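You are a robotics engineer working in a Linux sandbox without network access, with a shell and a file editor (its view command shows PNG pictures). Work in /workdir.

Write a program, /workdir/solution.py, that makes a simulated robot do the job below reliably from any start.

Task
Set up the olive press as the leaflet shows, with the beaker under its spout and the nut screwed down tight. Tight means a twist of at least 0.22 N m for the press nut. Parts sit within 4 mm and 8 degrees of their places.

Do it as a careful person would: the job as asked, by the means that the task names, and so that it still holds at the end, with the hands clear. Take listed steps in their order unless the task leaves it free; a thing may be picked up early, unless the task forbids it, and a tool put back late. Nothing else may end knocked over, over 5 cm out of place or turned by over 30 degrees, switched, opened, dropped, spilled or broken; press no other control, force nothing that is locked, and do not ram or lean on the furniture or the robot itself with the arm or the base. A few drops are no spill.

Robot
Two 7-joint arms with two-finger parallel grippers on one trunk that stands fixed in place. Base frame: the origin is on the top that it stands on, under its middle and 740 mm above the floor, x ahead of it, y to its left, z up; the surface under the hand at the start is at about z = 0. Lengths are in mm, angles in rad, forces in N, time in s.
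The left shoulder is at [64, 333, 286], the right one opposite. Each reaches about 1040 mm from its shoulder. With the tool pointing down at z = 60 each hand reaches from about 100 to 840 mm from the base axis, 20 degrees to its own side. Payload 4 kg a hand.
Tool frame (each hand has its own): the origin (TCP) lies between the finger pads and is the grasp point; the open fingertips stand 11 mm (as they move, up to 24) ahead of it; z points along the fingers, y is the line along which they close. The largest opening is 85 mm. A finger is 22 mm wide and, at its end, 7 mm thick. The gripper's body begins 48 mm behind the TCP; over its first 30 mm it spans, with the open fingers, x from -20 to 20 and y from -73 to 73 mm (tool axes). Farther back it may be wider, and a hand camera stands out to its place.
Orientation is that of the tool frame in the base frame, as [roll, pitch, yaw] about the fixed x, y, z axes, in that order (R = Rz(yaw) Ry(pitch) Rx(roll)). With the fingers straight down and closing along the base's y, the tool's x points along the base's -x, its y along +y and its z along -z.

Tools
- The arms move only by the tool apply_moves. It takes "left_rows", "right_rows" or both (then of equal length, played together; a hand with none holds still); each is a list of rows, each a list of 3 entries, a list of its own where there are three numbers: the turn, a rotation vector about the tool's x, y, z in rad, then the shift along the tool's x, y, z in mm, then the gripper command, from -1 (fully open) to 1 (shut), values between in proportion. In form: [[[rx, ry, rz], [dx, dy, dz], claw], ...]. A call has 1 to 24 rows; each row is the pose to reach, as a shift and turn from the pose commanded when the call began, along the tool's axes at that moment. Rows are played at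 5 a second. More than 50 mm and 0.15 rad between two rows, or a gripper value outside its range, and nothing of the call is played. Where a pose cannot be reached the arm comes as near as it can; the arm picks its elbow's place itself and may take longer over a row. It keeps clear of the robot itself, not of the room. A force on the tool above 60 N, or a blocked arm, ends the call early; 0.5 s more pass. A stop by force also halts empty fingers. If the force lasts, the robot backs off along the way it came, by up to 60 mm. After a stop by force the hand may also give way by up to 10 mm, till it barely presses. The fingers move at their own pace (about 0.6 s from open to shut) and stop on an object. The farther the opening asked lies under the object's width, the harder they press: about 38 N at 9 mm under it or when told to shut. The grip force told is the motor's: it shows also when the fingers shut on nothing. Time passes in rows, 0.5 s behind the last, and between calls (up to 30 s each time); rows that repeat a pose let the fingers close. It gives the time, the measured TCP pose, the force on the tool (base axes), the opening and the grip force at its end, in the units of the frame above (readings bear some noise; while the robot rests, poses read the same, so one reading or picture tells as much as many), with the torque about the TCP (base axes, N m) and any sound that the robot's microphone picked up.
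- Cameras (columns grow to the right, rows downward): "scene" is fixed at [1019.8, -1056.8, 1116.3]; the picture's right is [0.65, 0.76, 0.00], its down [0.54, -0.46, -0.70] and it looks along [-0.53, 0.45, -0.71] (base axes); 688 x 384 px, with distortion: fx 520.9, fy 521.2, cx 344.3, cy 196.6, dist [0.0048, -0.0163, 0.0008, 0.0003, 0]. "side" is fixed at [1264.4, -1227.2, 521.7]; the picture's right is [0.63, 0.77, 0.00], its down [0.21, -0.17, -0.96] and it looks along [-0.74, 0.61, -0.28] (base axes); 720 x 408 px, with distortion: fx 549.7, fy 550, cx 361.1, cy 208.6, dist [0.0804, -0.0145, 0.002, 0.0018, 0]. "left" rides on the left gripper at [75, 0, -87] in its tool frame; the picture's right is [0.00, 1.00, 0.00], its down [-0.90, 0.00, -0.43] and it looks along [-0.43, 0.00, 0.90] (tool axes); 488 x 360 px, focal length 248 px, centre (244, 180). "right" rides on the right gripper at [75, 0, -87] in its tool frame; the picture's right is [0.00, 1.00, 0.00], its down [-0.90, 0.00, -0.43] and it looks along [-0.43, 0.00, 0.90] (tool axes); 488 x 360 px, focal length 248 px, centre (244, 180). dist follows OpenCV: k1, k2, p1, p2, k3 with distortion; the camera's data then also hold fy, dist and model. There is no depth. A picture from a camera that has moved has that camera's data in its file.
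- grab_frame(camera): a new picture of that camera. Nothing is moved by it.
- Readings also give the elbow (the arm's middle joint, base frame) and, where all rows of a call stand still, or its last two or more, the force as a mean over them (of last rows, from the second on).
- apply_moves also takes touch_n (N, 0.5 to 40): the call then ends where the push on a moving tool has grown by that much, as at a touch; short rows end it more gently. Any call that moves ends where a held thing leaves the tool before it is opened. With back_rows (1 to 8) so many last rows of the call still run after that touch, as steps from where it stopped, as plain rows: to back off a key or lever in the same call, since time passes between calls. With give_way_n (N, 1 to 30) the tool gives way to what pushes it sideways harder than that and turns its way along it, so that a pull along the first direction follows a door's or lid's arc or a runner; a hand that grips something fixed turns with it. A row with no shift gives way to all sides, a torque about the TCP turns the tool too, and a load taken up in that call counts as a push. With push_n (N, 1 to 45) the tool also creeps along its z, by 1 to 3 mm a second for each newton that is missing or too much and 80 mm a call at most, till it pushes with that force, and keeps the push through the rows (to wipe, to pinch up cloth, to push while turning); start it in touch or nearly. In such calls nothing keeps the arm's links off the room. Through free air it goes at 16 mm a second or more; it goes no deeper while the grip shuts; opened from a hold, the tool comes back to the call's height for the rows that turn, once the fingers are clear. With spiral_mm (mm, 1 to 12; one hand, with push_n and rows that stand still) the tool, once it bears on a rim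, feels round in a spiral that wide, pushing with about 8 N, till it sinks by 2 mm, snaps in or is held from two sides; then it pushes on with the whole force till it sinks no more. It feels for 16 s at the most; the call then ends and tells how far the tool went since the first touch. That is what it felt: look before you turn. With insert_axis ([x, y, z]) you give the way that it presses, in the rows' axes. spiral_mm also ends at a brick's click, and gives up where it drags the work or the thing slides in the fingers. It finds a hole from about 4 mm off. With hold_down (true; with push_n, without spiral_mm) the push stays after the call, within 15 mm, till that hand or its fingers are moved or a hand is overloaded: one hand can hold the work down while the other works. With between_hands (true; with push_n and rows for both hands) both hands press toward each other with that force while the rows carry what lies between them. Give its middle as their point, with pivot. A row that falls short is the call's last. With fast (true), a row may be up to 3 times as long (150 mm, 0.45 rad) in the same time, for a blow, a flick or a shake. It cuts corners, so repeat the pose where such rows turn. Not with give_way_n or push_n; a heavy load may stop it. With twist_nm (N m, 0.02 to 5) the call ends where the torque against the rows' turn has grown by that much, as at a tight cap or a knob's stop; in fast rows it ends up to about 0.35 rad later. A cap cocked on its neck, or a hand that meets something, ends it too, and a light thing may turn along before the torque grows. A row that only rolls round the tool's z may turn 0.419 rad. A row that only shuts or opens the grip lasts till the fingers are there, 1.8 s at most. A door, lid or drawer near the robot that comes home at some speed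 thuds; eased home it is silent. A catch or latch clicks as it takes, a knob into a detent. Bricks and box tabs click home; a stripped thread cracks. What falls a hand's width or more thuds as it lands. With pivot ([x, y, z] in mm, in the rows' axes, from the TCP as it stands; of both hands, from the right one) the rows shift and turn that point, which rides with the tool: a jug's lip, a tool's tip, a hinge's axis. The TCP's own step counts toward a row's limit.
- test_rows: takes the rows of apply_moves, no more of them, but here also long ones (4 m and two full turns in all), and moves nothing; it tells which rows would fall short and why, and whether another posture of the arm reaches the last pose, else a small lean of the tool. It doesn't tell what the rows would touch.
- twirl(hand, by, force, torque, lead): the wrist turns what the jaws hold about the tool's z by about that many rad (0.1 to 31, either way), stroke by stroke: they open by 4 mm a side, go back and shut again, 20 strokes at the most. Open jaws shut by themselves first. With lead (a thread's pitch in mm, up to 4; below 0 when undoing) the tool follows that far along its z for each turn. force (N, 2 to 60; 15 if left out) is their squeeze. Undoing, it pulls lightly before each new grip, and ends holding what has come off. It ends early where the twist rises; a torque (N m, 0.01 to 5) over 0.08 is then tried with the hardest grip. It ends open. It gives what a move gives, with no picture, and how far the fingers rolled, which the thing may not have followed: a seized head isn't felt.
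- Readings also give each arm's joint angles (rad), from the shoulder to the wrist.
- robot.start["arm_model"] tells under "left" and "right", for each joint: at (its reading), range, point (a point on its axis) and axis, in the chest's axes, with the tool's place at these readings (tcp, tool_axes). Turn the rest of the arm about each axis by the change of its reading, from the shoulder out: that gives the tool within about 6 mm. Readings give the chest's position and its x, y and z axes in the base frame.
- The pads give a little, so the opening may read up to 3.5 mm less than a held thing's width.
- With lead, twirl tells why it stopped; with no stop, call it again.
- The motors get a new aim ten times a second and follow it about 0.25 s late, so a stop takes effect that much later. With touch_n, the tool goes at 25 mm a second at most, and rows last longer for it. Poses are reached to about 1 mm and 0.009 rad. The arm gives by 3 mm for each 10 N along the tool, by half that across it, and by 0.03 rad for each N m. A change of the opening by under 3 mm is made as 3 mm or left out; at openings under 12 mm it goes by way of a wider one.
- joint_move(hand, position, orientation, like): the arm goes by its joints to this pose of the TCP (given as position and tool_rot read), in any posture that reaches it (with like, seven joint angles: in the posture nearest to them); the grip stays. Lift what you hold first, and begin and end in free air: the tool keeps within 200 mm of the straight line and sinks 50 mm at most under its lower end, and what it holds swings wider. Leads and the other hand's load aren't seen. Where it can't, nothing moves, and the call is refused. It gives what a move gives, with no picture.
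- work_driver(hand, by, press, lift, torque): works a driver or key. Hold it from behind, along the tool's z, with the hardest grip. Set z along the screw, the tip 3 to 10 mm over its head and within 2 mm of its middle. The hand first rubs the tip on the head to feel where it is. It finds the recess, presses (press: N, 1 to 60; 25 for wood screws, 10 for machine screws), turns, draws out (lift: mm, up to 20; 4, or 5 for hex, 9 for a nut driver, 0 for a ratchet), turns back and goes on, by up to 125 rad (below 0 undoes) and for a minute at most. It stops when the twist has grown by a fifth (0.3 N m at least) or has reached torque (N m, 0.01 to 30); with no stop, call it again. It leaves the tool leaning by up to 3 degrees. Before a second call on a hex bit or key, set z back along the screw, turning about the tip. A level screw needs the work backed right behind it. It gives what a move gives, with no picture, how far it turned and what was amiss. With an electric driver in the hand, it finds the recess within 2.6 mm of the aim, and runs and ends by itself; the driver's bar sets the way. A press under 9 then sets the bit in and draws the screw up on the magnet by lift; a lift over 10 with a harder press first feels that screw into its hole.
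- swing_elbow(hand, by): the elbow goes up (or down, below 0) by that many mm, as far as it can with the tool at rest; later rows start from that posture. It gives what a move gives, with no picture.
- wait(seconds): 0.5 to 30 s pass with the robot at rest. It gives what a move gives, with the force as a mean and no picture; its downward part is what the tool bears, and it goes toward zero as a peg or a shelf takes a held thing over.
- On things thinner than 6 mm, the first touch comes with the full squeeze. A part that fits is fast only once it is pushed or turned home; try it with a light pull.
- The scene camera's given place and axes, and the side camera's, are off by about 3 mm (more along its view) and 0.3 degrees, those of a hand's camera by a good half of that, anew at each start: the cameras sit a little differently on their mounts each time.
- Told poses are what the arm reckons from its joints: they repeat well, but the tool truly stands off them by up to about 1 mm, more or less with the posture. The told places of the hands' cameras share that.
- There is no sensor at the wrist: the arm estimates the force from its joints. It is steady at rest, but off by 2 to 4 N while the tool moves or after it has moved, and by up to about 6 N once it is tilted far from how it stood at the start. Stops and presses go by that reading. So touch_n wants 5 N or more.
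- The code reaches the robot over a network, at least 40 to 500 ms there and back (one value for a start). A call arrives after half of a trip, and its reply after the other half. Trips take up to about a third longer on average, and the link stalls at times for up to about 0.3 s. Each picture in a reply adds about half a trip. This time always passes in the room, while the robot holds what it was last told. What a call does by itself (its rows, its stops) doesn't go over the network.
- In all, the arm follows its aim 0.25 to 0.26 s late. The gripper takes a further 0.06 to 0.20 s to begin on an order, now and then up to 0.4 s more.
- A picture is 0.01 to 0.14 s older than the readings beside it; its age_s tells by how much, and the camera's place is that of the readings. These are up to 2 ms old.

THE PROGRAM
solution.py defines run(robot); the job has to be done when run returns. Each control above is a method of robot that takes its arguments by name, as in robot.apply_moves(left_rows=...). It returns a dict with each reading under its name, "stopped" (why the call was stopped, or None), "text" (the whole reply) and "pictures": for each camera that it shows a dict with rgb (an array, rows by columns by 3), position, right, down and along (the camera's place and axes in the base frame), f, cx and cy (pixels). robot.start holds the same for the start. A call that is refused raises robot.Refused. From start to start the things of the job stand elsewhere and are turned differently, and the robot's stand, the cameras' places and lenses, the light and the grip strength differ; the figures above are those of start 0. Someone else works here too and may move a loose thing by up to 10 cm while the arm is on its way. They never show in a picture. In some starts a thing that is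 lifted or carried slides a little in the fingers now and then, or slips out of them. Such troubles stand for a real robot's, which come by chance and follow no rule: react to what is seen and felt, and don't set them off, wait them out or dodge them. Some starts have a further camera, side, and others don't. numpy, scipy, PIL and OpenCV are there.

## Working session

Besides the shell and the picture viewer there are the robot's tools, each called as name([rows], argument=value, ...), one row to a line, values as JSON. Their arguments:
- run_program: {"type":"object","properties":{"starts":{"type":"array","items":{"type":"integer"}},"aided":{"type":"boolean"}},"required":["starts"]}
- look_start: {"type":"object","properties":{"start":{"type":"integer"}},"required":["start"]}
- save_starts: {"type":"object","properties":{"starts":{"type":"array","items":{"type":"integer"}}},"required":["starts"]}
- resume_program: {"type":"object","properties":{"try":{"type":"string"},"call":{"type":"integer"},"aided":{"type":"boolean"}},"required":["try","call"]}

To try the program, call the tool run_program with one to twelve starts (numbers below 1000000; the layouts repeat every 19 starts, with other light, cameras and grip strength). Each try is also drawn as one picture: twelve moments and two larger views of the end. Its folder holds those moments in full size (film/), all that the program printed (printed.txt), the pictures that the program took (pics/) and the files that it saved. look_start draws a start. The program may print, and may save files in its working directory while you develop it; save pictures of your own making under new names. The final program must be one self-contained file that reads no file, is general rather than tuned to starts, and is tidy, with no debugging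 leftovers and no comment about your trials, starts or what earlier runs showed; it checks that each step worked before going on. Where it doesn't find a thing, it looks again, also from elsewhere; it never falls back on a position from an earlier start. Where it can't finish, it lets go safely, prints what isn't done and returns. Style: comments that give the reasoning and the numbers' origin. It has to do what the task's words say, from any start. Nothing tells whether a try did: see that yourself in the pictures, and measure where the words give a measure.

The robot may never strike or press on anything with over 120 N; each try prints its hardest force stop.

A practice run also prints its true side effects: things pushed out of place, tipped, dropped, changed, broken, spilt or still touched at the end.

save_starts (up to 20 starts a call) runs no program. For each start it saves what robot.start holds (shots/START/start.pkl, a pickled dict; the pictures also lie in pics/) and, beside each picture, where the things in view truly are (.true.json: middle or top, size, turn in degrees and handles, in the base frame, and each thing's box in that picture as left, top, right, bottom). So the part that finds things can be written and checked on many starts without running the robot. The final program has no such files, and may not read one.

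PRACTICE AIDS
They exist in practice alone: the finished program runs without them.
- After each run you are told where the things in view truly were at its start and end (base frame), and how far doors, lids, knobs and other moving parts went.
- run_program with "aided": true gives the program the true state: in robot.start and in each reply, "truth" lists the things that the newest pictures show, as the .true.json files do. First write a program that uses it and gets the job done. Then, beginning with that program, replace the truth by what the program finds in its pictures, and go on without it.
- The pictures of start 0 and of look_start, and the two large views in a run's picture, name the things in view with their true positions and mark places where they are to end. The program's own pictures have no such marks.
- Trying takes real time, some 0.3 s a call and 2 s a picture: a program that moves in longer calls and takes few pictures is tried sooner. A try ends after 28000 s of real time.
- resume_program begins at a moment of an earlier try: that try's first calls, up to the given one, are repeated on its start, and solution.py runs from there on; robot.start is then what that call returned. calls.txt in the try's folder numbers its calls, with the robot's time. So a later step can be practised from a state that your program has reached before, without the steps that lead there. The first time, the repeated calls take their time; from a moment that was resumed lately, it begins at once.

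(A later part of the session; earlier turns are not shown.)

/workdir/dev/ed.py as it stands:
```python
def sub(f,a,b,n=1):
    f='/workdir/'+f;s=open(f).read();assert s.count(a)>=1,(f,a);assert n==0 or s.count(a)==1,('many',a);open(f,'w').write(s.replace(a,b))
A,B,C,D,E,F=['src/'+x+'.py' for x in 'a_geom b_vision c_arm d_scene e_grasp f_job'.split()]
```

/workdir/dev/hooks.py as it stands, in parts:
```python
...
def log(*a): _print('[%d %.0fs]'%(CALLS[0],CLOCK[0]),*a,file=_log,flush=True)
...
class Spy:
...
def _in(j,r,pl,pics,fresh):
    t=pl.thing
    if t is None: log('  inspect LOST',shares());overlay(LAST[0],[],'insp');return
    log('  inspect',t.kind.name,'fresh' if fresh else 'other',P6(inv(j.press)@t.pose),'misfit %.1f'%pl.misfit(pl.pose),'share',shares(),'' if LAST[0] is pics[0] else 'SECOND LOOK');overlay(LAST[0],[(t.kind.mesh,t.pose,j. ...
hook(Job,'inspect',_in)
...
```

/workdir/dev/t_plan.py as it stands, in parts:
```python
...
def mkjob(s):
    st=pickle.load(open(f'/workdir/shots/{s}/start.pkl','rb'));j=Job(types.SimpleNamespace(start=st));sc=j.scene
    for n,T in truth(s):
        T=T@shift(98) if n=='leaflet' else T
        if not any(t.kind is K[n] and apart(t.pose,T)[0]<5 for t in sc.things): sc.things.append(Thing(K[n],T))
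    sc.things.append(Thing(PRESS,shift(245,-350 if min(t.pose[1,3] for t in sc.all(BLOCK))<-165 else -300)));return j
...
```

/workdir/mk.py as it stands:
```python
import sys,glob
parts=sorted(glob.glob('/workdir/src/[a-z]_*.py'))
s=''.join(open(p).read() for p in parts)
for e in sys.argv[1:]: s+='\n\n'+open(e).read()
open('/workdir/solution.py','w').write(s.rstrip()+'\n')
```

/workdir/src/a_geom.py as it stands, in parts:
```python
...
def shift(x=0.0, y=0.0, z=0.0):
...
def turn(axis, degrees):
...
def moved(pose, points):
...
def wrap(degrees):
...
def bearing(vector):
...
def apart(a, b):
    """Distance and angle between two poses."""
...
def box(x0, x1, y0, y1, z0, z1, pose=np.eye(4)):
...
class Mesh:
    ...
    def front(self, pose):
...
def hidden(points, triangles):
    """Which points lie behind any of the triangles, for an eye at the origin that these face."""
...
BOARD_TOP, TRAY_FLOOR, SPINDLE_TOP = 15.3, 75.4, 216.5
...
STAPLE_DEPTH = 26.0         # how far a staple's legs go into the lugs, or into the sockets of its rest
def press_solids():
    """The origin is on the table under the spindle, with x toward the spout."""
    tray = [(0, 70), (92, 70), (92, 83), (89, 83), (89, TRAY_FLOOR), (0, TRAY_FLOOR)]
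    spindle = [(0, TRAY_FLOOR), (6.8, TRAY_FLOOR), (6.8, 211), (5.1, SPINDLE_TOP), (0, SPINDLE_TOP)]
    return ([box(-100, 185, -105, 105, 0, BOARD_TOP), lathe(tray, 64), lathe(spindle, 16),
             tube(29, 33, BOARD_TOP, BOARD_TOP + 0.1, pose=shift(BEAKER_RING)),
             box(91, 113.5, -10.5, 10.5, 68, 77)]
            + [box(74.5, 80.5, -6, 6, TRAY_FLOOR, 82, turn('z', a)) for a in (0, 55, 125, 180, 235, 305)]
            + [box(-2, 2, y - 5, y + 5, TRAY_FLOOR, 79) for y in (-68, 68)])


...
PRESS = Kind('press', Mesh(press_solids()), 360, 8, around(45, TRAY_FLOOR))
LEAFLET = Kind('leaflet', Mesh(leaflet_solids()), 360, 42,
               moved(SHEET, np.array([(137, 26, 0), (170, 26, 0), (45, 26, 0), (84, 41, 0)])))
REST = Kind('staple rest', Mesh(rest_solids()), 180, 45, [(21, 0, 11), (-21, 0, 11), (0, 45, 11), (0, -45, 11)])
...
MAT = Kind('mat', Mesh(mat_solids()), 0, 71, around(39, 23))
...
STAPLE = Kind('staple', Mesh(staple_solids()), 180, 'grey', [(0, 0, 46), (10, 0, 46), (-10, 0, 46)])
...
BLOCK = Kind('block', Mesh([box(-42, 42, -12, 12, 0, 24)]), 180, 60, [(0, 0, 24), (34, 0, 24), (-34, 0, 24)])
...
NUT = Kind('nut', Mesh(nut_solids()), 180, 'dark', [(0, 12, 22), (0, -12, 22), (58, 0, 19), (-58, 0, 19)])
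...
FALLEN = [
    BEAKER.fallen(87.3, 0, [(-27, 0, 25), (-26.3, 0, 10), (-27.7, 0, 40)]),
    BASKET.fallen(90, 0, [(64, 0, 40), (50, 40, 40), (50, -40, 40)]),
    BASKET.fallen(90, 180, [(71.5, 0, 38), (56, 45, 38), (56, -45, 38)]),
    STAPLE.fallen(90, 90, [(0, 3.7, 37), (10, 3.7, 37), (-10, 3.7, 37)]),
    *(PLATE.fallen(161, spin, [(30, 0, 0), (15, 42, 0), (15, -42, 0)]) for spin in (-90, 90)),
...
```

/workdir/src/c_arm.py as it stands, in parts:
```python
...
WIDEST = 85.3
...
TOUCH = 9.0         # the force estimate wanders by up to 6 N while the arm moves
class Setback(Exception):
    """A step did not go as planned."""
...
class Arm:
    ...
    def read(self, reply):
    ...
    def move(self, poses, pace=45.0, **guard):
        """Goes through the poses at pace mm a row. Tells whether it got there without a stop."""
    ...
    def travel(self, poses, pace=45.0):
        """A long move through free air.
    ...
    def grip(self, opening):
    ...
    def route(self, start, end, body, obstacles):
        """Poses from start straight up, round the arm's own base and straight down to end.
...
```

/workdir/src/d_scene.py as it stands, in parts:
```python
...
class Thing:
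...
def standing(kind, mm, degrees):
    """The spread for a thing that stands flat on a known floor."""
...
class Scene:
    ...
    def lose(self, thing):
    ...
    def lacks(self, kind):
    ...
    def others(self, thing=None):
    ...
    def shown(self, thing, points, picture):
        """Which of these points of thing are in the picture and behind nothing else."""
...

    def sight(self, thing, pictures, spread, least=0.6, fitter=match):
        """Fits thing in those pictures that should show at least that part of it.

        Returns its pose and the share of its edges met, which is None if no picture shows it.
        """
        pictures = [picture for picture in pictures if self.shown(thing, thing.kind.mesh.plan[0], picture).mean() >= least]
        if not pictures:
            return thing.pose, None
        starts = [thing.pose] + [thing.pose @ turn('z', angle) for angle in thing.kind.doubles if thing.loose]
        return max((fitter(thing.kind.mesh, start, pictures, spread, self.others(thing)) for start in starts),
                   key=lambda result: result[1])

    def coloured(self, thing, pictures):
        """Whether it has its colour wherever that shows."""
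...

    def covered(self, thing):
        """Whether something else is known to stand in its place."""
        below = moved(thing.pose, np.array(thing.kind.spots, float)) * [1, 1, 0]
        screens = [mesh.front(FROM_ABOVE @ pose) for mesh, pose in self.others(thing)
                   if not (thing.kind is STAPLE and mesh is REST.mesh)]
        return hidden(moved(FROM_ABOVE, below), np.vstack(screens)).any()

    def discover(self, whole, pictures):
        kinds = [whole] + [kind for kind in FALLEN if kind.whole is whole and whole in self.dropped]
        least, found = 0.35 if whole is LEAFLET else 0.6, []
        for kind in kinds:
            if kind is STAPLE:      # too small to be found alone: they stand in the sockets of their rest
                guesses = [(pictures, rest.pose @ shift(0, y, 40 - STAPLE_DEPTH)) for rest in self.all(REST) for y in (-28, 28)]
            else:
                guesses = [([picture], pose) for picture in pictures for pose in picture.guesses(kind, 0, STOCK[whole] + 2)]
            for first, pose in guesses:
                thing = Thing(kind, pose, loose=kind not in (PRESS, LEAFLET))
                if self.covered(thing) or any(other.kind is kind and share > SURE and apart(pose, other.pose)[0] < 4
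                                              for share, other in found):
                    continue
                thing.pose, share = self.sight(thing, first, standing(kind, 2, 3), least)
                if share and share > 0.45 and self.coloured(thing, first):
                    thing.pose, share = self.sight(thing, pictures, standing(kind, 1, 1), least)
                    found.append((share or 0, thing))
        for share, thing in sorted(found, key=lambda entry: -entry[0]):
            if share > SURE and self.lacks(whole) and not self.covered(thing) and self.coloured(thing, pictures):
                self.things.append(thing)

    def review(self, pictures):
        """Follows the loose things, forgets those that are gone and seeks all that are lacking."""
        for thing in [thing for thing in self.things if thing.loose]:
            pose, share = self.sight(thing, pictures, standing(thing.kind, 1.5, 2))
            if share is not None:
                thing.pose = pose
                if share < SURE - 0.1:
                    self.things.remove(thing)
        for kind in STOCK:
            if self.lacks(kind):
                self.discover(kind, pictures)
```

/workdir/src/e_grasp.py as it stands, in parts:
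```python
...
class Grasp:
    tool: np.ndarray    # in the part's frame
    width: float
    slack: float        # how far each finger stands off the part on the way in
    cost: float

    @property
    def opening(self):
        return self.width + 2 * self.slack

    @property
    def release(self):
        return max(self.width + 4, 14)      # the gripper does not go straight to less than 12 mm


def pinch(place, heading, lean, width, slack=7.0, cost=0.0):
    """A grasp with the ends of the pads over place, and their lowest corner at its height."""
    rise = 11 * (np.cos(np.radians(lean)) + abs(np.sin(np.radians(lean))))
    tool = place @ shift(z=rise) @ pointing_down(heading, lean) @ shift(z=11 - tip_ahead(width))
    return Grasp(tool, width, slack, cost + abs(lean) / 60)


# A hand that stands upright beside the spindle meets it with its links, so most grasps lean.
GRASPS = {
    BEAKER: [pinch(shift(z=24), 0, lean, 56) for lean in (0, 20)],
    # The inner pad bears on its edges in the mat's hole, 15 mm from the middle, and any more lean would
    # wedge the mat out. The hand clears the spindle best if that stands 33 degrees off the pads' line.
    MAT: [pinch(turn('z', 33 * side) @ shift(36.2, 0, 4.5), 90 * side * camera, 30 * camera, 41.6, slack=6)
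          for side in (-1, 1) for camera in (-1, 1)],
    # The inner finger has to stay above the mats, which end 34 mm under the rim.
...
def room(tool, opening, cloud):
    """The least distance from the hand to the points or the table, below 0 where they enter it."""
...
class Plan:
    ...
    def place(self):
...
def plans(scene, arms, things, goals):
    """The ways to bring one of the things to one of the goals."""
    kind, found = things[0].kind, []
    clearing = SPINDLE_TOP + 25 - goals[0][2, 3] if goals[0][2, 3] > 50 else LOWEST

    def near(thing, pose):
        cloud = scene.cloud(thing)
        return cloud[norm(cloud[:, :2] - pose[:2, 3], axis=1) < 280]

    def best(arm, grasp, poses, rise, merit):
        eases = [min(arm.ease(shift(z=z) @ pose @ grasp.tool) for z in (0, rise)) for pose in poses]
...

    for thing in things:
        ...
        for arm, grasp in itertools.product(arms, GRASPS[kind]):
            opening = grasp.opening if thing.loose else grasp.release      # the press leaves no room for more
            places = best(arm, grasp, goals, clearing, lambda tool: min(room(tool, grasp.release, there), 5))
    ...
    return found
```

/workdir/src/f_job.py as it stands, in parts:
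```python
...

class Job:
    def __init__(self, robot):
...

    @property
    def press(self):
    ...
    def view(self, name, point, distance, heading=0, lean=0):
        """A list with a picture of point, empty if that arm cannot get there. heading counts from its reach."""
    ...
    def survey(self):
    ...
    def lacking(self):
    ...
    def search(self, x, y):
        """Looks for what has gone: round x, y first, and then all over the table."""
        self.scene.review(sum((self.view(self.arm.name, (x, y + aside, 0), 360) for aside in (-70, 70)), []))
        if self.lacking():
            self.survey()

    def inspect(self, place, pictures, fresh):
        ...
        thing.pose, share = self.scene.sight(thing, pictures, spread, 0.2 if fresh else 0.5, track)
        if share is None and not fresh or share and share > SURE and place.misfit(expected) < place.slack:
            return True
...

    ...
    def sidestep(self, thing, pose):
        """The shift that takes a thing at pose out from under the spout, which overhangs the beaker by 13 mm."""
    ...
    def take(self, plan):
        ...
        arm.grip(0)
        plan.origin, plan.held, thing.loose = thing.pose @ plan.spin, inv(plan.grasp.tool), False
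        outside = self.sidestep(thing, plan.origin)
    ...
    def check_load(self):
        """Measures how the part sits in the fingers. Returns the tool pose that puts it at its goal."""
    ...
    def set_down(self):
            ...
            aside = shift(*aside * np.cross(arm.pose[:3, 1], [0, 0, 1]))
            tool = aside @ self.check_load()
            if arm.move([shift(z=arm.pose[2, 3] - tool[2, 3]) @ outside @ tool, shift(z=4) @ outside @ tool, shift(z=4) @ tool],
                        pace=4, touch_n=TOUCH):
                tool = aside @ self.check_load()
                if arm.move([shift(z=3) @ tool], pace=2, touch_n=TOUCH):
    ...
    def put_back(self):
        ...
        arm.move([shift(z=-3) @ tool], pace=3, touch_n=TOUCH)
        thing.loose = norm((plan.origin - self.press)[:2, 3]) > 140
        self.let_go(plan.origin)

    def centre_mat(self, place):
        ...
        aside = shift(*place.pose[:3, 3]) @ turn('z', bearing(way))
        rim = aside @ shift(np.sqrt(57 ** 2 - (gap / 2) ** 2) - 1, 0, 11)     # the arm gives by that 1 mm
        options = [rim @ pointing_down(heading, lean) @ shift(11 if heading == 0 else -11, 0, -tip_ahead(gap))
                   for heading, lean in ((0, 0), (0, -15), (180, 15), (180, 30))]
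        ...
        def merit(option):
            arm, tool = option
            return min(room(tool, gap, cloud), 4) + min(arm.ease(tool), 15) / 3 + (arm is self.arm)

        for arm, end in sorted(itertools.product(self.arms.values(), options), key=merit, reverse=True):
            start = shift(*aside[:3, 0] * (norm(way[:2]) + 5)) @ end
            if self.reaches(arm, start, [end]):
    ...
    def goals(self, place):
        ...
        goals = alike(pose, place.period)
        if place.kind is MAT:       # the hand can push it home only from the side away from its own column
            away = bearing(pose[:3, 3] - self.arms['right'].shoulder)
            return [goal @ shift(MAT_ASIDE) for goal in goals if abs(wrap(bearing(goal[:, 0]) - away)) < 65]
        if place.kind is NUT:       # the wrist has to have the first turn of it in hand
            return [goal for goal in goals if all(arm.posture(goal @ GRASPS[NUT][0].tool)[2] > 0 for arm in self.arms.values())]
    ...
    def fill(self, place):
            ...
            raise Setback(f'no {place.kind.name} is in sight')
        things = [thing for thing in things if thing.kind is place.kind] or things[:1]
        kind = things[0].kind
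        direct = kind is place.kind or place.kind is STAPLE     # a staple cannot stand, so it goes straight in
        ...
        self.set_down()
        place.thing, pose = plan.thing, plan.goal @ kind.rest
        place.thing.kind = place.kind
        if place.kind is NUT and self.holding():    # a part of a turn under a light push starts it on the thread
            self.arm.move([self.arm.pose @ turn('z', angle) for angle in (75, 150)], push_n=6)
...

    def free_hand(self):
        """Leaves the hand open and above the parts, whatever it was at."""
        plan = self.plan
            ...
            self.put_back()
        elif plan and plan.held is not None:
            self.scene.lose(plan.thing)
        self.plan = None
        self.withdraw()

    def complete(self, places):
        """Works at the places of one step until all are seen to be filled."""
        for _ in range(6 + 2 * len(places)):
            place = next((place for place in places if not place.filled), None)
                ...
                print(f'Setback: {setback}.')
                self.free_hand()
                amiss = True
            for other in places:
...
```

```bash
cd /workdir && cp -r src src_old3 && export OMP_NUM_THREADS=1; export PYTHONPATH=$PYTHONPATH:dev; python3 - <<'E'
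from ed import *
sub(A,"+ [box(-2, 2, y - 5, y + 5, TRAY_FLOOR, 79) for y in (-68, 68)])","+ [box(-2, 2, y - 5, y + 5, TRAY_FLOOR, 82) for y in (-68, 68)])")
# scene
sub(D,'''    def sight(self, thing, pictures, spread, least=0.6, fitter=match):
        """Fits thing in those pictures that should show at least that part of it.

        Returns its pose and the share of its edges met, which is None if no picture shows it.
        """
        pictures = [picture for picture in pictures if self.shown(thing, thing.kind.mesh.plan[0], picture).mean() >= least]
''','''    def showing(self, thing, pictures, least):
        """The pictures that should show at least that part of thing."""
        return [picture for picture in pictures if self.shown(thing, thing.kind.mesh.plan[0], picture).mean() >= least]

    def sight(self, thing, pictures, spread, least=0.6, fitter=match):
        """Fits thing. Returns its pose and the share of its edges met, which is None if no picture shows it."""
        pictures = self.showing(thing, pictures, least)
''')
s=open('/workdir/'+D).read();i=s.index('    def covered(');j=s.index('    def review(')
s=s[:i]+'''    def covered(self, thing):
        """Whether something else is known to stand in its place."""
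        foot = moved(thing.pose, np.array(thing.kind.spots) * [1, 1, 0] + [0, 0, 4])
        return hidden(moved(FROM_ABOVE, foot), np.vstack([mesh.front(FROM_ABOVE @ pose) for mesh, pose in self.others(thing)])).any()

    def guesses(self, whole, pictures, floors):
        """Things of that kind as they may lie, each with the pictures in which to check that."""
        for kind in [whole] + [kind for kind in FALLEN if kind.whole is whole and whole in self.dropped]:
            if kind is STAPLE:      # upright ones are too small to be found alone: they stand in the sockets of their rest
                for rest, y in itertools.product(self.all(REST), (-28, 28)):
                    yield Thing(kind, rest.pose @ shift(0, y, 40 - STAPLE_DEPTH)), pictures
                continue
            for picture, floor in itertools.product(pictures, floors):
                for pose in picture.guesses(kind, floor, STOCK[whole] + 2):
                    yield Thing(kind, pose, loose=kind not in (PRESS, LEAFLET)), [picture]

    def discover(self, whole, pictures, floors=(0,)):
        least, found = 0.35 if whole is LEAFLET else 0.6, []
        for thing, first in self.guesses(whole, pictures, floors):
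            if self.covered(thing) or any(other.kind is thing.kind and share > 0.8 and apart(thing.pose, other.pose)[0] < 4
                                          for share, other in found):
                continue
            thing.pose, share = self.sight(thing, first, standing(thing.kind, 2, 3), least)
            if not share or share < 0.45 or not self.coloured(thing, first):
                continue
            spread = standing(thing.kind, 1, 1)
            if whole in self.dropped and len(self.showing(thing, pictures, least)) > 1:     # it may lean on something
                thing.pose, share = self.sight(thing, pictures, [spread, (3, 3, 6, 6, 6, 3)], least, track)
            elif floors == (0,):    # one picture cannot tell the height
                thing.pose, share = self.sight(thing, pictures, spread, least)
            else:
                continue
            found.append((share or 0, thing))
        for share, thing in sorted(found, key=lambda entry: -entry[0]):
            if share > SURE and self.lacks(whole) and not self.covered(thing) and self.coloured(thing, pictures):
                self.things.append(thing)

    def floors(self):
        """The heights at which a dropped part may lie: on or against a loose part, the board or the press."""
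        tops = [moved(thing.pose, np.array(thing.kind.spots[0]))[2] for thing in self.things if not thing.loose]
        return sorted({12, 24} | {12 * round(top / 12) for top in tops})

'''+s[j:]
open('/workdir/'+D,'w').write(s)
sub(E,"opening = grasp.opening if thing.loose else grasp.release      # the press leaves no room for more","opening = grasp.opening if thing.pose[2, 3] < 50 else grasp.release    # the press leaves no room for more")
# job
s=open('/workdir/'+F).read();i=s.index('    @property\n    def slack');j=s.index('class Job')
s=s[:i]+'''    @property
    def period(self):
        return 0 if self.kind is NUT else self.kind.period

    @property
    def misfit(self):
        """By how much the worst point of the thing lies off."""
        relative = inv(self.pose) @ self.thing.pose
        yaw = bearing(relative[:, 0])
        spin = round(yaw / self.period) * self.period if self.period else yaw
        points = self.kind.mesh.points
        # Heights are measured less well, and what a part lies on sees to them. With a staple it is the
        # other way round: the lugs see to its place, and its head may lean as far as they let it.
        weights = [0.6, 0.6, 0.9] if self.kind is STAPLE else [1, 1, 0.8]
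        return norm((moved(relative @ turn('z', -spin), points) - points) * weights, axis=1).max()

    @property
    def filled(self):
        """4 mm are allowed, and a measurement from three sides errs by well under 1 mm."""
        return self.thing is not None and self.misfit < (3.5 if self.tries > 1 else 3)


'''+s[j:]
open('/workdir/'+F,'w').write(s)
sub(F,'''        """Looks for what has gone: round x, y first, and then all over the table."""
        self.scene.review(sum((self.view(self.arm.name, (x, y + aside, 0), 360) for aside in (-70, 70)), []))
        if self.lacking():
            self.survey()
''','''        """Looks for what has gone: on the table round x, y, then on top of the things there, then all over."""
        name = self.arm.name
        pictures = sum((self.view(name, (x, y + aside, 0), 360) for aside in (-70, 70)), [])
        self.scene.review(pictures)
        for kind in self.scene.dropped.intersection(self.lacking()):
            closer = sum((self.view(name, (x, y, 60), 300, heading) for heading in (-90, 90)), [])
            self.scene.discover(kind, pictures + closer, self.scene.floors())
        if self.lacking():
            self.survey()
''')
sub(F,"share > SURE and place.misfit(expected) < place.slack:","share > SURE and place.misfit < 2.2:")
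sub(F,"plan.origin, plan.held, thing.loose = thing.pose @ plan.spin, inv(plan.grasp.tool), False","plan.origin, plan.held = thing.pose @ plan.spin, inv(plan.grasp.tool)")
sub(F,"        thing.loose = norm((plan.origin - self.press)[:2, 3]) > 140\n","")
sub(F,'''                tool = aside @ self.check_load()
                if arm.move([shift(z=3) @ tool], pace=2, touch_n=TOUCH):
                    arm.move([shift(z=-3) @ tool], pace=0.8, touch_n=TOUCH)
''','''                tool = aside @ self.check_load()
                arm.move([shift(z=0.5) @ tool], pace=1, touch_n=TOUCH)      # no push: under it the mats may skid
''')
sub(F,'''        rim = aside @ shift(np.sqrt(57 ** 2 - (gap / 2) ** 2) - 1, 0, 11)     # the arm gives by that 1 mm
''','''        # The arm gives by 1 mm. At this height a leaning finger stays above the rim of the tray.
        rim = aside @ shift(np.sqrt(57 ** 2 - (gap / 2) ** 2) - 1, 0, 16)
        back = shift(*aside[:3, 0] * (norm(way[:2]) + 5))
''')
sub(F,"return min(room(tool, gap, cloud), 4) +","return min(room(tool, gap, cloud), room(back @ tool, gap, cloud), 4) +")
sub(F,"start = shift(*aside[:3, 0] * (norm(way[:2]) + 5)) @ end","start = back @ end")
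sub(F,'''        if place.kind is MAT:       # the hand can push it home only from the side away from its own column
            away = bearing(pose[:3, 3] - self.arms['right'].shoulder)
            return [goal @ shift(MAT_ASIDE) for goal in goals if abs(wrap(bearing(goal[:, 0]) - away)) < 65]
''','''        if place.kind is MAT:       # it must clear the tray's two ribs, and leave the hand room behind it for the push
            away = pose[:3, 3] - self.arms['right'].shoulder
            return [goal @ shift(MAT_ASIDE) for goal in goals if abs(goal[:, 0] @ pose[:, 1]) < 0.3 and goal[:3, 0] @ away > 0]
''')
sub(F,'''        things = [thing for thing in things if thing.kind is place.kind] or things[:1]
''','''        # One that lies on something else may be in the way, so it goes first; one that has fallen over goes last.
        highest = max(thing.pose[2, 3] for thing in things)
        things = [thing for thing in things if thing.pose[2, 3] > highest - 4]
        things = [thing for thing in things if thing.kind is place.kind] or things[:1]
''')
sub(F,'''        place.thing, pose = plan.thing, plan.goal @ kind.rest
        place.thing.kind = place.kind
''','''        place.receive(plan.thing)
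        pose = plan.goal @ kind.rest
''')
sub(F,'''        return self.thing is not None and self.misfit < (3.5 if self.tries > 1 else 3)
''','''        return self.thing is not None and self.misfit < (3.5 if self.tries > 1 else 3)

    def receive(self, thing):
        self.thing, thing.kind, thing.loose = thing, self.kind, False
''')
sub(F,'''    def free_hand(self):
        """Leaves the hand open and above the parts, whatever it was at."""''','''    def free_hand(self, place=None):
        """Leaves the hand open and above the parts, whatever it was at."""''')
sub(F,'''        elif plan and plan.held is not None:
            self.scene.lose(plan.thing)
''','''        elif plan and plan.held is not None:
            last = self.arm.pose @ plan.held @ plan.thing.kind.rest
            if place and norm((last - place.pose)[:2, 3]) < 20:     # it may well have fallen into its place
                place.receive(plan.thing)
                plan.thing.pose = shift(*last[:2, 3], place.pose[2, 3]) @ turn('z', bearing(last[:, 0]))
            else:
                self.scene.lose(plan.thing)
''')
sub(F,"                self.free_hand()\n                amiss = True","                self.free_hand(place)\n                amiss = True")
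sub('dev/hooks.py',"pl.misfit(pl.pose)","pl.misfit")
E
cat > dev/x_drop.py <<'E'
# ---- dev only: lets go of parts in mid-air to test the recovery
import random,zlib
_rng=random.Random(0);DROP_P=0.5;_dropped=Counter()
_sd=Job.set_down
def _set_down(j):
    arm,plan,thing=j.arm,j.plan,j.plan.thing
    _rng.seed(zlib.crc32(np.round(arm.pose,1).tobytes()))
    if _dropped[thing.kind.whole]<1+(thing.kind.whole is BLOCK) and _rng.random()<DROP_P:
        _dropped[thing.kind.whole]+=1
        poses=j.route(arm,arm.pose,j.sidestep(thing,plan.goal)@plan.goal@inv(plan.held),thing,plan.held)[:-1]
        k=int(len(poses)*_rng.random()**1.5)+1
        arm.travel(poses[:k],pace=30);w=arm.opening;arm.grip(min(w+14,WIDEST));arm.read(j.robot.wait(seconds=2));arm.grip(0)
        r=j.robot.wait(seconds=.5);arm.read(r)
        log('DROP',thing.kind.name,'at',(arm.pose@plan.held)[:3,3],k,'of',len(poses),'w',arm.opening)
        raise Setback('forced drop')
    _sd(j)
Job.set_down=_set_down
_TR={}
_g=Spy.__getattr__
def _ga(s,n):
    f=_g(s,n)
    def g(**k):
        out=f(**k)
        if n=='grab_frame' and 'truth' in out:
            pickle.dump(out['truth'],open('t%03d.pkl'%CALLS[0],'wb'))
            odd=[(t['name'],t['centre'],t['yaw'],t['tilt'],t['foot_top_z']) for t in out['truth'] if 'tilt' in t and t['tilt']>3 and norm(np.array(t['centre'])[:2]-out[k['camera']+'_position'][:2])<900 and out[k['camera']+'_gripper_width']>80]
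            for o in odd:
                if str(o) not in _TR: _TR[str(o)]=1;log('  TRUTH odd',o)
        return out
    return g
Spy.__getattr__=_ga
E
python3 mk.py && timeout 550 python3 dev/t_plan.py 0 3 7 11 | cut -c1-200
```

```text
0 -300.0 4s eaker:r n8 l0 r20/19.6 e15/6 | mat:r n32 l-30 r19/3.4 e43/34 | mat:r n16 l-30 r19/3.8 e35/36 |  half:l n7 l32 r20/9.0 e20/30 |  half:r n1 l20 r20/8.9 e7/24 | taple:r n63 l-15 r10/3.0 e25/2
3 -300.0 4s eaker:r n8 l0 r20/19.6 e14/6 | mat:r n32 l-30 r19/3.4 e40/34 | mat:r n16 l-30 r19/3.8 e39/36 |  half:l n8 l32 r18/9.0 e15/30 |  half:r n1 l20 r20/8.4 e7/15 | taple:r n54 l-15 r9/3.0 e26/26
7 -300.0 4s eaker:r n8 l0 r20/19.6 e11/6 | mat:r n32 l-30 r19/3.4 e44/34 | mat:r n16 l-30 r19/3.8 e38/36 |  half:l n4 l32 r20/9.0 e10/30 |  half:r n1 l20 r20/8.9 e4/24 | taple:r n57 l-15 r9/3.0 e28/26
11 -300.0 4s eaker:r n8 l20 r13/12.1 e24/5 | mat:r n32 l-30 r19/3.4 e41/34 | mat:r n16 l-30 r19/3.8 e42/36 |  half:l n12 l20 r20/9.0 e14/26 |  half:r n2 l20 r20/8.9 e3/24 | taple:r n55 l-15 r10/3.0 e3
```

```bash
cd /workdir && export OMP_NUM_THREADS=1; export PYTHONPATH=$PYTHONPATH:dev; nproc; for s in $(seq 0 18); do echo $s; done | xargs -P 4 -n 5 python3 dev/t_plan.py > /tmp/plan.txt; grep -c NOPLAN /tmp/plan.txt; sort -n /tmp/plan.txt | awk -F'|' '{print substr($1,1,10),$2,$3,$4,$5}'; python3 mk.py dev/hooks.py dev/x_drop.py
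```

```text
1
0
0 -300.0 1  mat:r n32 l-30 r19/3.4 e43/34   mat:r n16 l-30 r19/3.8 e35/36    half:l n7 l32 r20/9.0 e20/30    half:r n1 l20 r20/8.9 e7/24 
1 -300.0 1  mat:r n32 l-30 r19/3.4 e39/34   mat:r n16 l-30 r19/3.8 e38/36    half:l n6 l32 r20/9.0 e12/30    half:r n2 l20 r20/8.9 e6/24 
2 -300.0 9  mat:r n32 l-30 r19/3.4 e41/34   mat:r n16 l-30 r19/3.8 e39/36    half:l n8 l20 r20/9.0 e11/26    half:r n3 l20 r20/8.9 e10/24 
3 -300.0 8  mat:r n32 l-30 r19/3.4 e40/34   mat:r n16 l-30 r19/3.8 e39/36    half:l n8 l32 r18/9.0 e15/30    half:r n1 l20 r20/8.4 e7/15 
4 -300.0 7  mat:r n32 l-30 r19/3.4 e42/34   mat:r n16 l-30 r19/3.8 e36/36    half:l n10 l32 r20/9.0 e24/30    half:r n1 l20 r20/8.9 e6/24 
5 -300.0 1  mat:r n32 l-30 r19/3.4 e42/34   mat:r n16 l-30 r19/3.8 e42/36    half:l n5 l32 r20/9.0 e17/30    half:r n3 l20 r20/8.9 e7/24 
6 -300.0 9  mat:r n32 l-30 r19/3.4 e41/34   mat:r n16 l-30 r19/3.8 e37/36    half:l n12 l20 r20/9.0 e13/26    half:r n1 l20 r20/8.9 e6/24 
7 -300.0 9  mat:r n32 l-30 r19/3.4 e44/34   mat:r n16 l-30 r19/3.8 e38/36    half:l n4 l32 r20/9.0 e10/30    half:r n1 l20 r20/8.9 e4/24 
8 -350.0 8  mat:r n32 l-30 r19/3.4 e36/37   mat:r n16 l-30 r19/3.8 e33/39    half:l n7 l32 r20/9.0 e22/33    half:r n3 l20 r20/8.4 e11/22 
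9 -350.0 6  mat:r n32 l-30 r19/3.4 e36/37   mat:r n16 l-30 r19/3.8 e34/40    half:l n3 l45 r1/9.2 e11/13    half:l n4 l20 r20/8.4 e22/29 
10 -300.0   mat:r n32 l-30 r19/3.4 e40/34   mat:r n16 l-30 r19/3.8 e42/36    half:l n8 l32 r20/9.0 e23/30    half:r n2 l20 r20/8.9 e7/24 
11 -300.0   mat:r n32 l-30 r19/3.4 e41/34   mat:r n16 l-30 r19/3.8 e42/36    half:l n12 l20 r20/9.0 e14/26    half:r n2 l20 r20/8.9 e3/24 
12 -300.0   mat:r n32 l-30 r19/3.4 e43/34   mat:r n16 l-30 r19/3.8 e42/36    half:r n7 l20 r20/8.8 e16/5    half:r n1 l20 r20/8.9 e7/24 
13 -300.0   mat:r n32 l-30 r19/3.4 e44/34   mat:r n16 l-30 r19/3.8 e41/36    half:l n4 l32 r20/9.0 e15/30    half:r n5 l20 r20/8.9 e10/24 
14 -300.0   mat:r n32 l-30 r19/3.4 e48/34   mat:r n16 l-30 r19/3.8 e36/36    half:l n9 l20 r20/9.2 e14/35    half:r n2 l20 r20/8.9 e5/24 
15 -300.0   mat:r n32 l-30 r19/3.4 e47/34   mat:r n16 l-30 r19/3.8 e38/36    half:l n12 l20 r20/9.0 e14/26    half:r n2 l20 r20/9.2 e3/27 
16 -300.0   mat:r n32 l-30 r19/3.4 e39/34   mat:r n16 l-30 r19/3.8 e35/36    half:l n8 l32 r20/9.0 e22/30    half:r n3 l20 r20/8.9 e12/24 
17 -300.0   mat:r n32 l-30 r19/3.4 e39/34   mat:r n16 l-30 r19/3.8 e39/36    half:l n11 l20 r20/9.2 e19/35    half:r n2 l20 r20/8.9 e5/24 
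18 -350.0   mat:r n32 l-30 r19/3.4 e36/37   mat:r n16 l-30 r19/3.8 e43/40    half:r n2 l20 r20/9.2 e9/4    half:l n5 l20 r20/8.4 e24/29 
```

run_program(starts=[64,65,66,67,68,69,70,71], aided=true)

```text
start 64: the program ran to its end; ended at 275 s after 178 calls; force stops 0; side effects: bp mat0 is still touched; picture: runs/024_start64/film.png
truly, at the start (base frame, mm): oil beaker middle [206.0, -689.0, 23.0], turned 73.0 degrees; filled press mat middle [419.0, -496.0, 12.0], turned 87.0 degrees; filled press mat middle [426.0, -705.0, 12.0], turned 96.0 degrees; basket half middle [195.0, -515.0, 40.0], turned 93.0 degrees; basket staple middle [307.0, -541.0, 37.0], turned 97.0 degrees; half plate middle [454.0, -93.0, 16.0], turned 102.0 degrees; basket half middle [159.0, -48.0, 40.0], turned 91.0 degrees; basket staple middle [300.0, -485.0, 37.0], turned 97.0 degrees; half plate middle [455.0, 82.0, 16.0], turned 79.0 degrees; press block middle [294.0, -133.0, 12.0], turned 75.0 degrees; press block middle [337.0, -64.0, 12.0], turned 91.0 degrees; press block middle [341.0, -11.0, 12.0], turned 101.0 degrees; press block middle [319.0, 46.0, 12.0], turned 92.0 degrees; thrust disc middle [304.0, -715.0, 9.0], turned 90.0 degrees; press nut middle [239.0, 129.0, 11.0], turned -146.0 degrees; staple rest middle [303.0, -513.0, 20.0], turned 97.0 degrees
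truly, at the end (base frame, mm): oil beaker middle [375.0, -299.0, 39.0], turned 74.0 degrees; filled press mat middle [418.0, -490.0, 39.0], turned 82.0 degrees; filled press mat middle [434.0, -607.0, 12.0], turned 95.0 degrees; basket half middle [195.0, -515.0, 40.0], turned 93.0 degrees; basket staple middle [307.0, -541.0, 37.0], turned 97.0 degrees; half plate middle [454.0, -93.0, 16.0], turned 102.0 degrees; basket half middle [159.0, -48.0, 40.0], turned 91.0 degrees; basket staple middle [300.0, -485.0, 37.0], turned 97.0 degrees; half plate middle [455.0, 82.0, 16.0], turned 79.0 degrees; press block middle [294.0, -133.0, 12.0], turned 75.0 degrees; press block middle [337.0, -64.0, 12.0], turned 91.0 degrees; press block middle [341.0, -11.0, 12.0], turned 101.0 degrees; press block middle [319.0, 46.0, 12.0], turned 92.0 degrees; thrust disc middle [304.0, -715.0, 9.0], turned 90.0 degrees; press nut middle [239.0, 129.0, 11.0], turned -146.0 degrees; staple rest middle [303.0, -513.0, 20.0], turned 97.0 degrees
Setback: forced drop.
CRASH KeyError('right_position')

start 65: the program ran to its end; ended at 373 s after 198 calls; force stops 0; side effects: bp mat1 is still touched; picture: runs/024_start65/film.png
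truly, at the start (base frame, mm): oil beaker middle [65.0, -743.0, 23.0], turned 88.0 degrees; filled press mat middle [440.0, -573.0, 12.0], turned 92.0 degrees; filled press mat middle [435.0, -736.0, 12.0], turned 85.0 degrees; basket half middle [142.0, -599.0, 40.0], turned 85.0 degrees; basket staple middle [313.0, -572.0, 37.0], turned 95.0 degrees; half plate middle [451.0, -160.0, 16.0], turned 91.0 degrees; basket half middle [156.0, -106.0, 40.0], turned 77.0 degrees; basket staple middle [308.0, -516.0, 37.0], turned 95.0 degrees; half plate middle [440.0, 13.0, 16.0], turned 99.0 degrees; press block middle [303.0, -203.0, 12.0], turned 102.0 degrees; press block middle [281.0, -127.0, 12.0], turned 68.0 degrees; press block middle [319.0, -71.0, 12.0], turned 90.0 degrees; press block middle [288.0, -11.0, 12.0], turned 77.0 degrees; thrust disc middle [302.0, -778.0, 9.0], turned 94.0 degrees; press nut middle [226.0, 99.0, 11.0], turned 149.0 degrees; staple rest middle [311.0, -544.0, 20.0], turned 95.0 degrees
truly, at the end (base frame, mm): oil beaker middle [374.0, -349.0, 39.0], turned -105.0 degrees; filled press mat middle [440.0, -573.0, 12.0], turned 92.0 degrees; filled press mat middle [255.0, -346.0, 246.0], turned 25.0 degrees; basket half middle [142.0, -599.0, 40.0], turned 85.0 degrees; basket staple middle [313.0, -572.0, 37.0], turned 95.0 degrees; half plate middle [451.0, -160.0, 16.0], turned 91.0 degrees; basket half middle [156.0, -106.0, 40.0], turned 77.0 degrees; basket staple middle [308.0, -516.0, 37.0], turned 95.0 degrees; half plate middle [440.0, 13.0, 16.0], turned 99.0 degrees; press block middle [303.0, -203.0, 12.0], turned 102.0 degrees; press block middle [281.0, -127.0, 12.0], turned 68.0 degrees; press block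 middle [319.0, -71.0, 12.0], turned 90.0 degrees; press block middle [288.0, -11.0, 12.0], turned 77.0 degrees; thrust disc middle [302.0, -778.0, 9.0], turned 94.0 degrees; press nut middle [226.0, 99.0, 11.0], turned 149.0 degrees; staple rest middle [311.0, -544.0, 20.0], turned 95.0 degrees
Setback: forced drop.
CRASH KeyError('right_position')

start 66: the program ran to its end; ended at 301 s after 180 calls; force stops 0; side effects: bp mat1 on the floor; picture: runs/024_start66/film.png
truly, at the start (base frame, mm): oil beaker middle [178.0, -736.0, 23.0], turned 64.0 degrees; filled press mat middle [437.0, -536.0, 12.0], turned 99.0 degrees; filled press mat middle [432.0, -734.0, 12.0], turned 85.0 degrees; basket half middle [174.0, -568.0, 40.0], turned 95.0 degrees; basket staple middle [296.0, -620.0, 37.0], turned 81.0 degrees; half plate middle [461.0, -134.0, 16.0], turned 96.0 degrees; basket half middle [119.0, -144.0, 40.0], turned 105.0 degrees; basket staple middle [305.0, -564.0, 37.0], turned 81.0 degrees; half plate middle [442.0, 35.0, 16.0], turned 81.0 degrees; press block middle [278.0, -187.0, 12.0], turned 70.0 degrees; press block middle [237.0, -123.0, 12.0], turned 85.0 degrees; press block middle [248.0, -57.0, 12.0], turned 88.0 degrees; press block middle [306.0, -15.0, 12.0], turned 90.0 degrees; thrust disc middle [280.0, -746.0, 9.0], turned 99.0 degrees; press nut middle [285.0, 62.0, 11.0], turned -154.0 degrees; leaflet middle [-42.0, -651.0, 133.0], turned 92.0 degrees
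truly, at the end (base frame, mm): oil beaker middle [374.0, -349.0, 39.0], turned -75.0 degrees; filled press mat middle [437.0, -536.0, 12.0], turned 99.0 degrees; filled press mat middle [86.0, -3922.0, -683.0], turned -79.0 degrees; basket half middle [174.0, -568.0, 40.0], turned 95.0 degrees; basket staple middle [296.0, -620.0, 37.0], turned 81.0 degrees; half plate middle [461.0, -134.0, 16.0], turned 96.0 degrees; basket half middle [119.0, -144.0, 40.0], turned 105.0 degrees; basket staple middle [305.0, -564.0, 37.0], turned 81.0 degrees; half plate middle [442.0, 35.0, 16.0], turned 81.0 degrees; press block middle [278.0, -187.0, 12.0], turned 70.0 degrees; press block middle [237.0, -123.0, 12.0], turned 85.0 degrees; press block middle [248.0, -57.0, 12.0], turned 88.0 degrees; press block middle [306.0, -15.0, 12.0], turned 90.0 degrees; thrust disc middle [280.0, -746.0, 9.0], turned 99.0 degrees; press nut middle [285.0, 62.0, 11.0], turned -154.0 degrees; staple rest middle [301.0, -592.0, 20.0], turned 81.0 degrees
Setback: forced drop.
CRASH KeyError('right_position')

start 67: the program ran to its end; ended at 172 s after 121 calls; force stops 0; side effects: bp cup is still touched; picture: runs/024_start67/film.png
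truly, at the start (base frame, mm): oil beaker middle [171.0, -694.0, 23.0], turned 80.0 degrees; filled press mat middle [433.0, -492.0, 12.0], turned 102.0 degrees; filled press mat middle [410.0, -705.0, 12.0], turned 99.0 degrees; basket half middle [174.0, -523.0, 40.0], turned 75.0 degrees; basket staple middle [307.0, -525.0, 37.0], turned 98.0 degrees; half plate middle [448.0, -112.0, 16.0], turned 96.0 degrees; basket half middle [174.0, -80.0, 40.0], turned 77.0 degrees; basket staple middle [300.0, -470.0, 37.0], turned 98.0 degrees; half plate middle [453.0, 82.0, 16.0], turned 75.0 degrees; press block middle [352.0, -118.0, 12.0], turned 89.0 degrees; press block middle [325.0, -70.0, 12.0], turned 97.0 degrees; press block middle [307.0, -18.0, 12.0], turned 98.0 degrees; press block middle [333.0, 37.0, 12.0], turned 98.0 degrees; thrust disc middle [269.0, -687.0, 9.0], turned 91.0 degrees; press nut middle [301.0, 110.0, 11.0], turned 161.0 degrees; staple rest middle [303.0, -498.0, 20.0], turned 98.0 degrees
truly, at the end (base frame, mm): oil beaker middle [160.0, -674.0, 40.0], turned 76.0 degrees; filled press mat middle [433.0, -492.0, 12.0], turned 102.0 degrees; filled press mat middle [410.0, -705.0, 12.0], turned 99.0 degrees; basket half middle [174.0, -523.0, 40.0], turned 75.0 degrees; basket staple middle [307.0, -525.0, 37.0], turned 98.0 degrees; half plate middle [448.0, -112.0, 16.0], turned 96.0 degrees; basket half middle [174.0, -80.0, 40.0], turned 77.0 degrees; basket staple middle [300.0, -470.0, 37.0], turned 98.0 degrees; half plate middle [453.0, 82.0, 16.0], turned 75.0 degrees; press block middle [352.0, -118.0, 12.0], turned 89.0 degrees; press block middle [325.0, -70.0, 12.0], turned 97.0 degrees; press block middle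 [307.0, -18.0, 12.0], turned 98.0 degrees; press block middle [333.0, 37.0, 12.0], turned 98.0 degrees; thrust disc middle [269.0, -687.0, 9.0], turned 91.0 degrees; press nut middle [301.0, 110.0, 11.0], turned 161.0 degrees; leaflet middle [5.0, -707.0, 133.0], turned 90.0 degrees
CRASH KeyError('right_position')

start 68: the program ran to its end; ended at 864 s after 577 calls; force stops 0; side effects: none; picture: runs/024_start68/film.png
truly, at the start (base frame, mm): oil beaker middle [174.0, -669.0, 23.0], turned 93.0 degrees; filled press mat middle [424.0, -497.0, 12.0], turned 102.0 degrees; filled press mat middle [415.0, -683.0, 12.0], turned 82.0 degrees; basket half middle [194.0, -521.0, 40.0], turned 98.0 degrees; basket staple middle [302.0, -555.0, 37.0], turned 100.0 degrees; half plate middle [450.0, -114.0, 16.0], turned 79.0 degrees; basket half middle [166.0, -60.0, 40.0], turned 59.0 degrees; basket staple middle [292.0, -500.0, 37.0], turned 100.0 degrees; half plate middle [441.0, 32.0, 16.0], turned 98.0 degrees; press block middle [325.0, -141.0, 12.0], turned 108.0 degrees; press block middle [311.0, -74.0, 12.0], turned 87.0 degrees; press block middle [317.0, -28.0, 12.0], turned 88.0 degrees; press block middle [332.0, 21.0, 12.0], turned 92.0 degrees; thrust disc middle [288.0, -718.0, 9.0], turned 81.0 degrees; press nut middle [301.0, 140.0, 11.0], turned 172.0 degrees; staple rest middle [297.0, -527.0, 20.0], turned 100.0 degrees
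truly, at the end (base frame, mm): oil beaker middle [374.0, -300.0, 39.0], turned 63.0 degrees; filled press mat middle [244.0, -300.0, 87.0], turned 100.0 degrees; filled press mat middle [245.0, -298.0, 110.0], turned 37.0 degrees; basket half middle [282.0, -299.0, 115.0], turned -90.0 degrees; basket staple middle [244.0, -216.0, 140.0], turned -92.0 degrees; half plate middle [213.0, -300.0, 137.0], turned 90.0 degrees; basket half middle [206.0, -299.0, 115.0], turned 91.0 degrees; basket staple middle [244.0, -382.0, 140.0], turned 88.0 degrees; half plate middle [275.0, -300.0, 137.0], turned -89.0 degrees; press block middle [332.0, -123.0, 12.0], turned -85.0 degrees; press block middle [309.0, -66.0, 12.0], turned 90.0 degrees; press block middle [317.0, -28.0, 12.0], turned 88.0 degrees; press block middle [332.0, 21.0, 12.0], turned 92.0 degrees; thrust disc middle [288.0, -718.0, 9.0], turned 81.0 degrees; press nut middle [301.0, 140.0, 11.0], turned 172.0 degrees; staple rest middle [297.0, -527.0, 20.0], turned 100.0 degrees
Setback: forced drop.
Setback: forced drop.
Setback: the right arm did not arrive (stopped in row 5 (right hand): the held thing left the tool; the commanded pose is now the measured one).
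CRASH KeyError('right_position')

start 69: the program ran to its end; ended at 247 s after 153 calls; force stops 0; side effects: none; picture: runs/024_start69/film.png
truly, at the start (base frame, mm): oil beaker middle [203.0, -708.0, 23.0], turned 108.0 degrees; filled press mat middle [416.0, -511.0, 12.0], turned 89.0 degrees; filled press mat middle [426.0, -663.0, 12.0], turned 99.0 degrees; basket half middle [200.0, -525.0, 40.0], turned 87.0 degrees; basket staple middle [303.0, -536.0, 37.0], turned 98.0 degrees; half plate middle [442.0, -105.0, 16.0], turned 85.0 degrees; basket half middle [168.0, -35.0, 40.0], turned 113.0 degrees; basket staple middle [295.0, -481.0, 37.0], turned 98.0 degrees; half plate middle [464.0, 88.0, 16.0], turned 86.0 degrees; press block middle [319.0, -139.0, 12.0], turned 93.0 degrees; press block middle [300.0, -76.0, 12.0], turned 82.0 degrees; press block middle [327.0, -8.0, 12.0], turned 89.0 degrees; press block middle [314.0, 42.0, 12.0], turned 96.0 degrees; thrust disc middle [295.0, -718.0, 9.0], turned 92.0 degrees; press nut middle [231.0, 132.0, 11.0], turned -178.0 degrees; staple rest middle [299.0, -509.0, 20.0], turned 98.0 degrees
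truly, at the end (base frame, mm): oil beaker middle [174.0, -726.0, 26.0], turned 97.0 degrees; filled press mat middle [416.0, -511.0, 12.0], turned 89.0 degrees; filled press mat middle [426.0, -663.0, 12.0], turned 99.0 degrees; basket half middle [200.0, -525.0, 40.0], turned 87.0 degrees; basket staple middle [303.0, -536.0, 37.0], turned 98.0 degrees; half plate middle [442.0, -105.0, 16.0], turned 85.0 degrees; basket half middle [168.0, -35.0, 40.0], turned 113.0 degrees; basket staple middle [295.0, -481.0, 37.0], turned 98.0 degrees; half plate middle [464.0, 88.0, 16.0], turned 86.0 degrees; press block middle [319.0, -139.0, 12.0], turned 93.0 degrees; press block middle [300.0, -76.0, 12.0], turned 82.0 degrees; press block middle [327.0, -8.0, 12.0], turned 89.0 degrees; press block middle [314.0, 42.0, 12.0], turned 96.0 degrees; thrust disc middle [295.0, -718.0, 9.0], turned 92.0 degrees; press nut middle [231.0, 132.0, 11.0], turned -178.0 degrees; leaflet middle [34.0, -723.0, 133.0], turned 88.0 degrees
Setback: the beaker or something near it has been moved.
Setback: forced drop.
CRASH KeyError('right_position')

start 70: the program ran to its end; ended at 603 s after 380 calls; force stops 0; side effects: none; picture: runs/024_start70/film.png
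truly, at the start (base frame, mm): oil beaker middle [191.0, -696.0, 23.0], turned 101.0 degrees; filled press mat middle [415.0, -522.0, 12.0], turned 80.0 degrees; filled press mat middle [429.0, -687.0, 12.0], turned 100.0 degrees; basket half middle [207.0, -549.0, 40.0], turned 84.0 degrees; basket staple middle [306.0, -552.0, 37.0], turned 96.0 degrees; half plate middle [457.0, -96.0, 16.0], turned 99.0 degrees; basket half middle [200.0, -40.0, 40.0], turned 92.0 degrees; basket staple middle [300.0, -496.0, 37.0], turned 96.0 degrees; half plate middle [461.0, 95.0, 16.0], turned 79.0 degrees; press block middle [303.0, -156.0, 12.0], turned 78.0 degrees; press block middle [304.0, -73.0, 12.0], turned 94.0 degrees; press block middle [347.0, -25.0, 12.0], turned 83.0 degrees; press block middle [359.0, 24.0, 12.0], turned 84.0 degrees; thrust disc middle [289.0, -712.0, 9.0], turned 93.0 degrees; press nut middle [270.0, 128.0, 11.0], turned -151.0 degrees; staple rest middle [303.0, -524.0, 20.0], turned 96.0 degrees
truly, at the end (base frame, mm): oil beaker middle [375.0, -298.0, 39.0], turned -141.0 degrees; filled press mat middle [246.0, -298.0, 110.0], turned 95.0 degrees; filled press mat middle [246.0, -301.0, 87.0], turned 53.0 degrees; basket half middle [282.0, -300.0, 115.0], turned -90.0 degrees; basket staple middle [417.0, -354.0, 20.0], turned -68.0 degrees; half plate middle [457.0, -96.0, 16.0], turned 99.0 degrees; basket half middle [207.0, -300.0, 115.0], turned 89.0 degrees; basket staple middle [300.0, -496.0, 37.0], turned 96.0 degrees; half plate middle [461.0, 95.0, 16.0], turned 79.0 degrees; press block middle [303.0, -156.0, 12.0], turned 78.0 degrees; press block middle [304.0, -73.0, 12.0], turned 94.0 degrees; press block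 middle [347.0, -25.0, 12.0], turned 83.0 degrees; press block middle [359.0, 24.0, 12.0], turned 84.0 degrees; thrust disc middle [289.0, -712.0, 9.0], turned 93.0 degrees; press nut middle [270.0, 128.0, 11.0], turned -151.0 degrees; staple rest middle [303.0, -524.0, 20.0], turned 96.0 degrees
Setback: forced drop.
Setback: forced drop.
CRASH KeyError('right_position')

start 71: the program ran to its end; ended at 665 s after 374 calls; force stops 0; side effects: none; picture: runs/024_start71/film.png
truly, at the start (base frame, mm): oil beaker middle [194.0, -686.0, 23.0], turned 88.0 degrees; filled press mat middle [395.0, -480.0, 12.0], turned 90.0 degrees; filled press mat middle [421.0, -628.0, 12.0], turned 80.0 degrees; basket half middle [186.0, -526.0, 40.0], turned 89.0 degrees; basket staple middle [278.0, -511.0, 37.0], turned 78.0 degrees; half plate middle [451.0, -97.0, 16.0], turned 87.0 degrees; basket half middle [142.0, -53.0, 40.0], turned 73.0 degrees; basket staple middle [290.0, -456.0, 37.0], turned 78.0 degrees; half plate middle [458.0, 78.0, 16.0], turned 77.0 degrees; press block middle [300.0, -122.0, 12.0], turned 84.0 degrees; press block middle [349.0, -74.0, 12.0], turned 90.0 degrees; press block middle [279.0, -9.0, 12.0], turned 86.0 degrees; press block middle [330.0, 81.0, 12.0], turned 98.0 degrees; thrust disc middle [289.0, -724.0, 9.0], turned 105.0 degrees; press nut middle [167.0, 119.0, 11.0], turned -159.0 degrees; staple rest middle [284.0, -483.0, 20.0], turned 78.0 degrees
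truly, at the end (base frame, mm): oil beaker middle [374.0, -300.0, 39.0], turned 114.0 degrees; filled press mat middle [247.0, -299.0, 87.0], turned 106.0 degrees; filled press mat middle [245.0, -298.0, 110.0], turned 36.0 degrees; basket half middle [283.0, -300.0, 115.0], turned -90.0 degrees; basket staple middle [437.0, -416.0, 13.0], turned -86.0 degrees; half plate middle [451.0, -97.0, 16.0], turned 87.0 degrees; basket half middle [208.0, -300.0, 115.0], turned 90.0 degrees; basket staple middle [290.0, -457.0, 37.0], turned 78.0 degrees; half plate middle [458.0, 78.0, 16.0], turned 77.0 degrees; press block middle [300.0, -122.0, 12.0], turned 84.0 degrees; press block middle [349.0, -74.0, 12.0], turned 90.0 degrees; press block middle [279.0, -9.0, 12.0], turned 86.0 degrees; press block middle [330.0, 81.0, 12.0], turned 98.0 degrees; thrust disc middle [289.0, -724.0, 9.0], turned 105.0 degrees; press nut middle [167.0, 119.0, 11.0], turned -159.0 degrees; staple rest middle [284.0, -483.0, 20.0], turned 78.0 degrees
Setback: forced drop.
Setback: forced drop.
CRASH KeyError('right_position')
```

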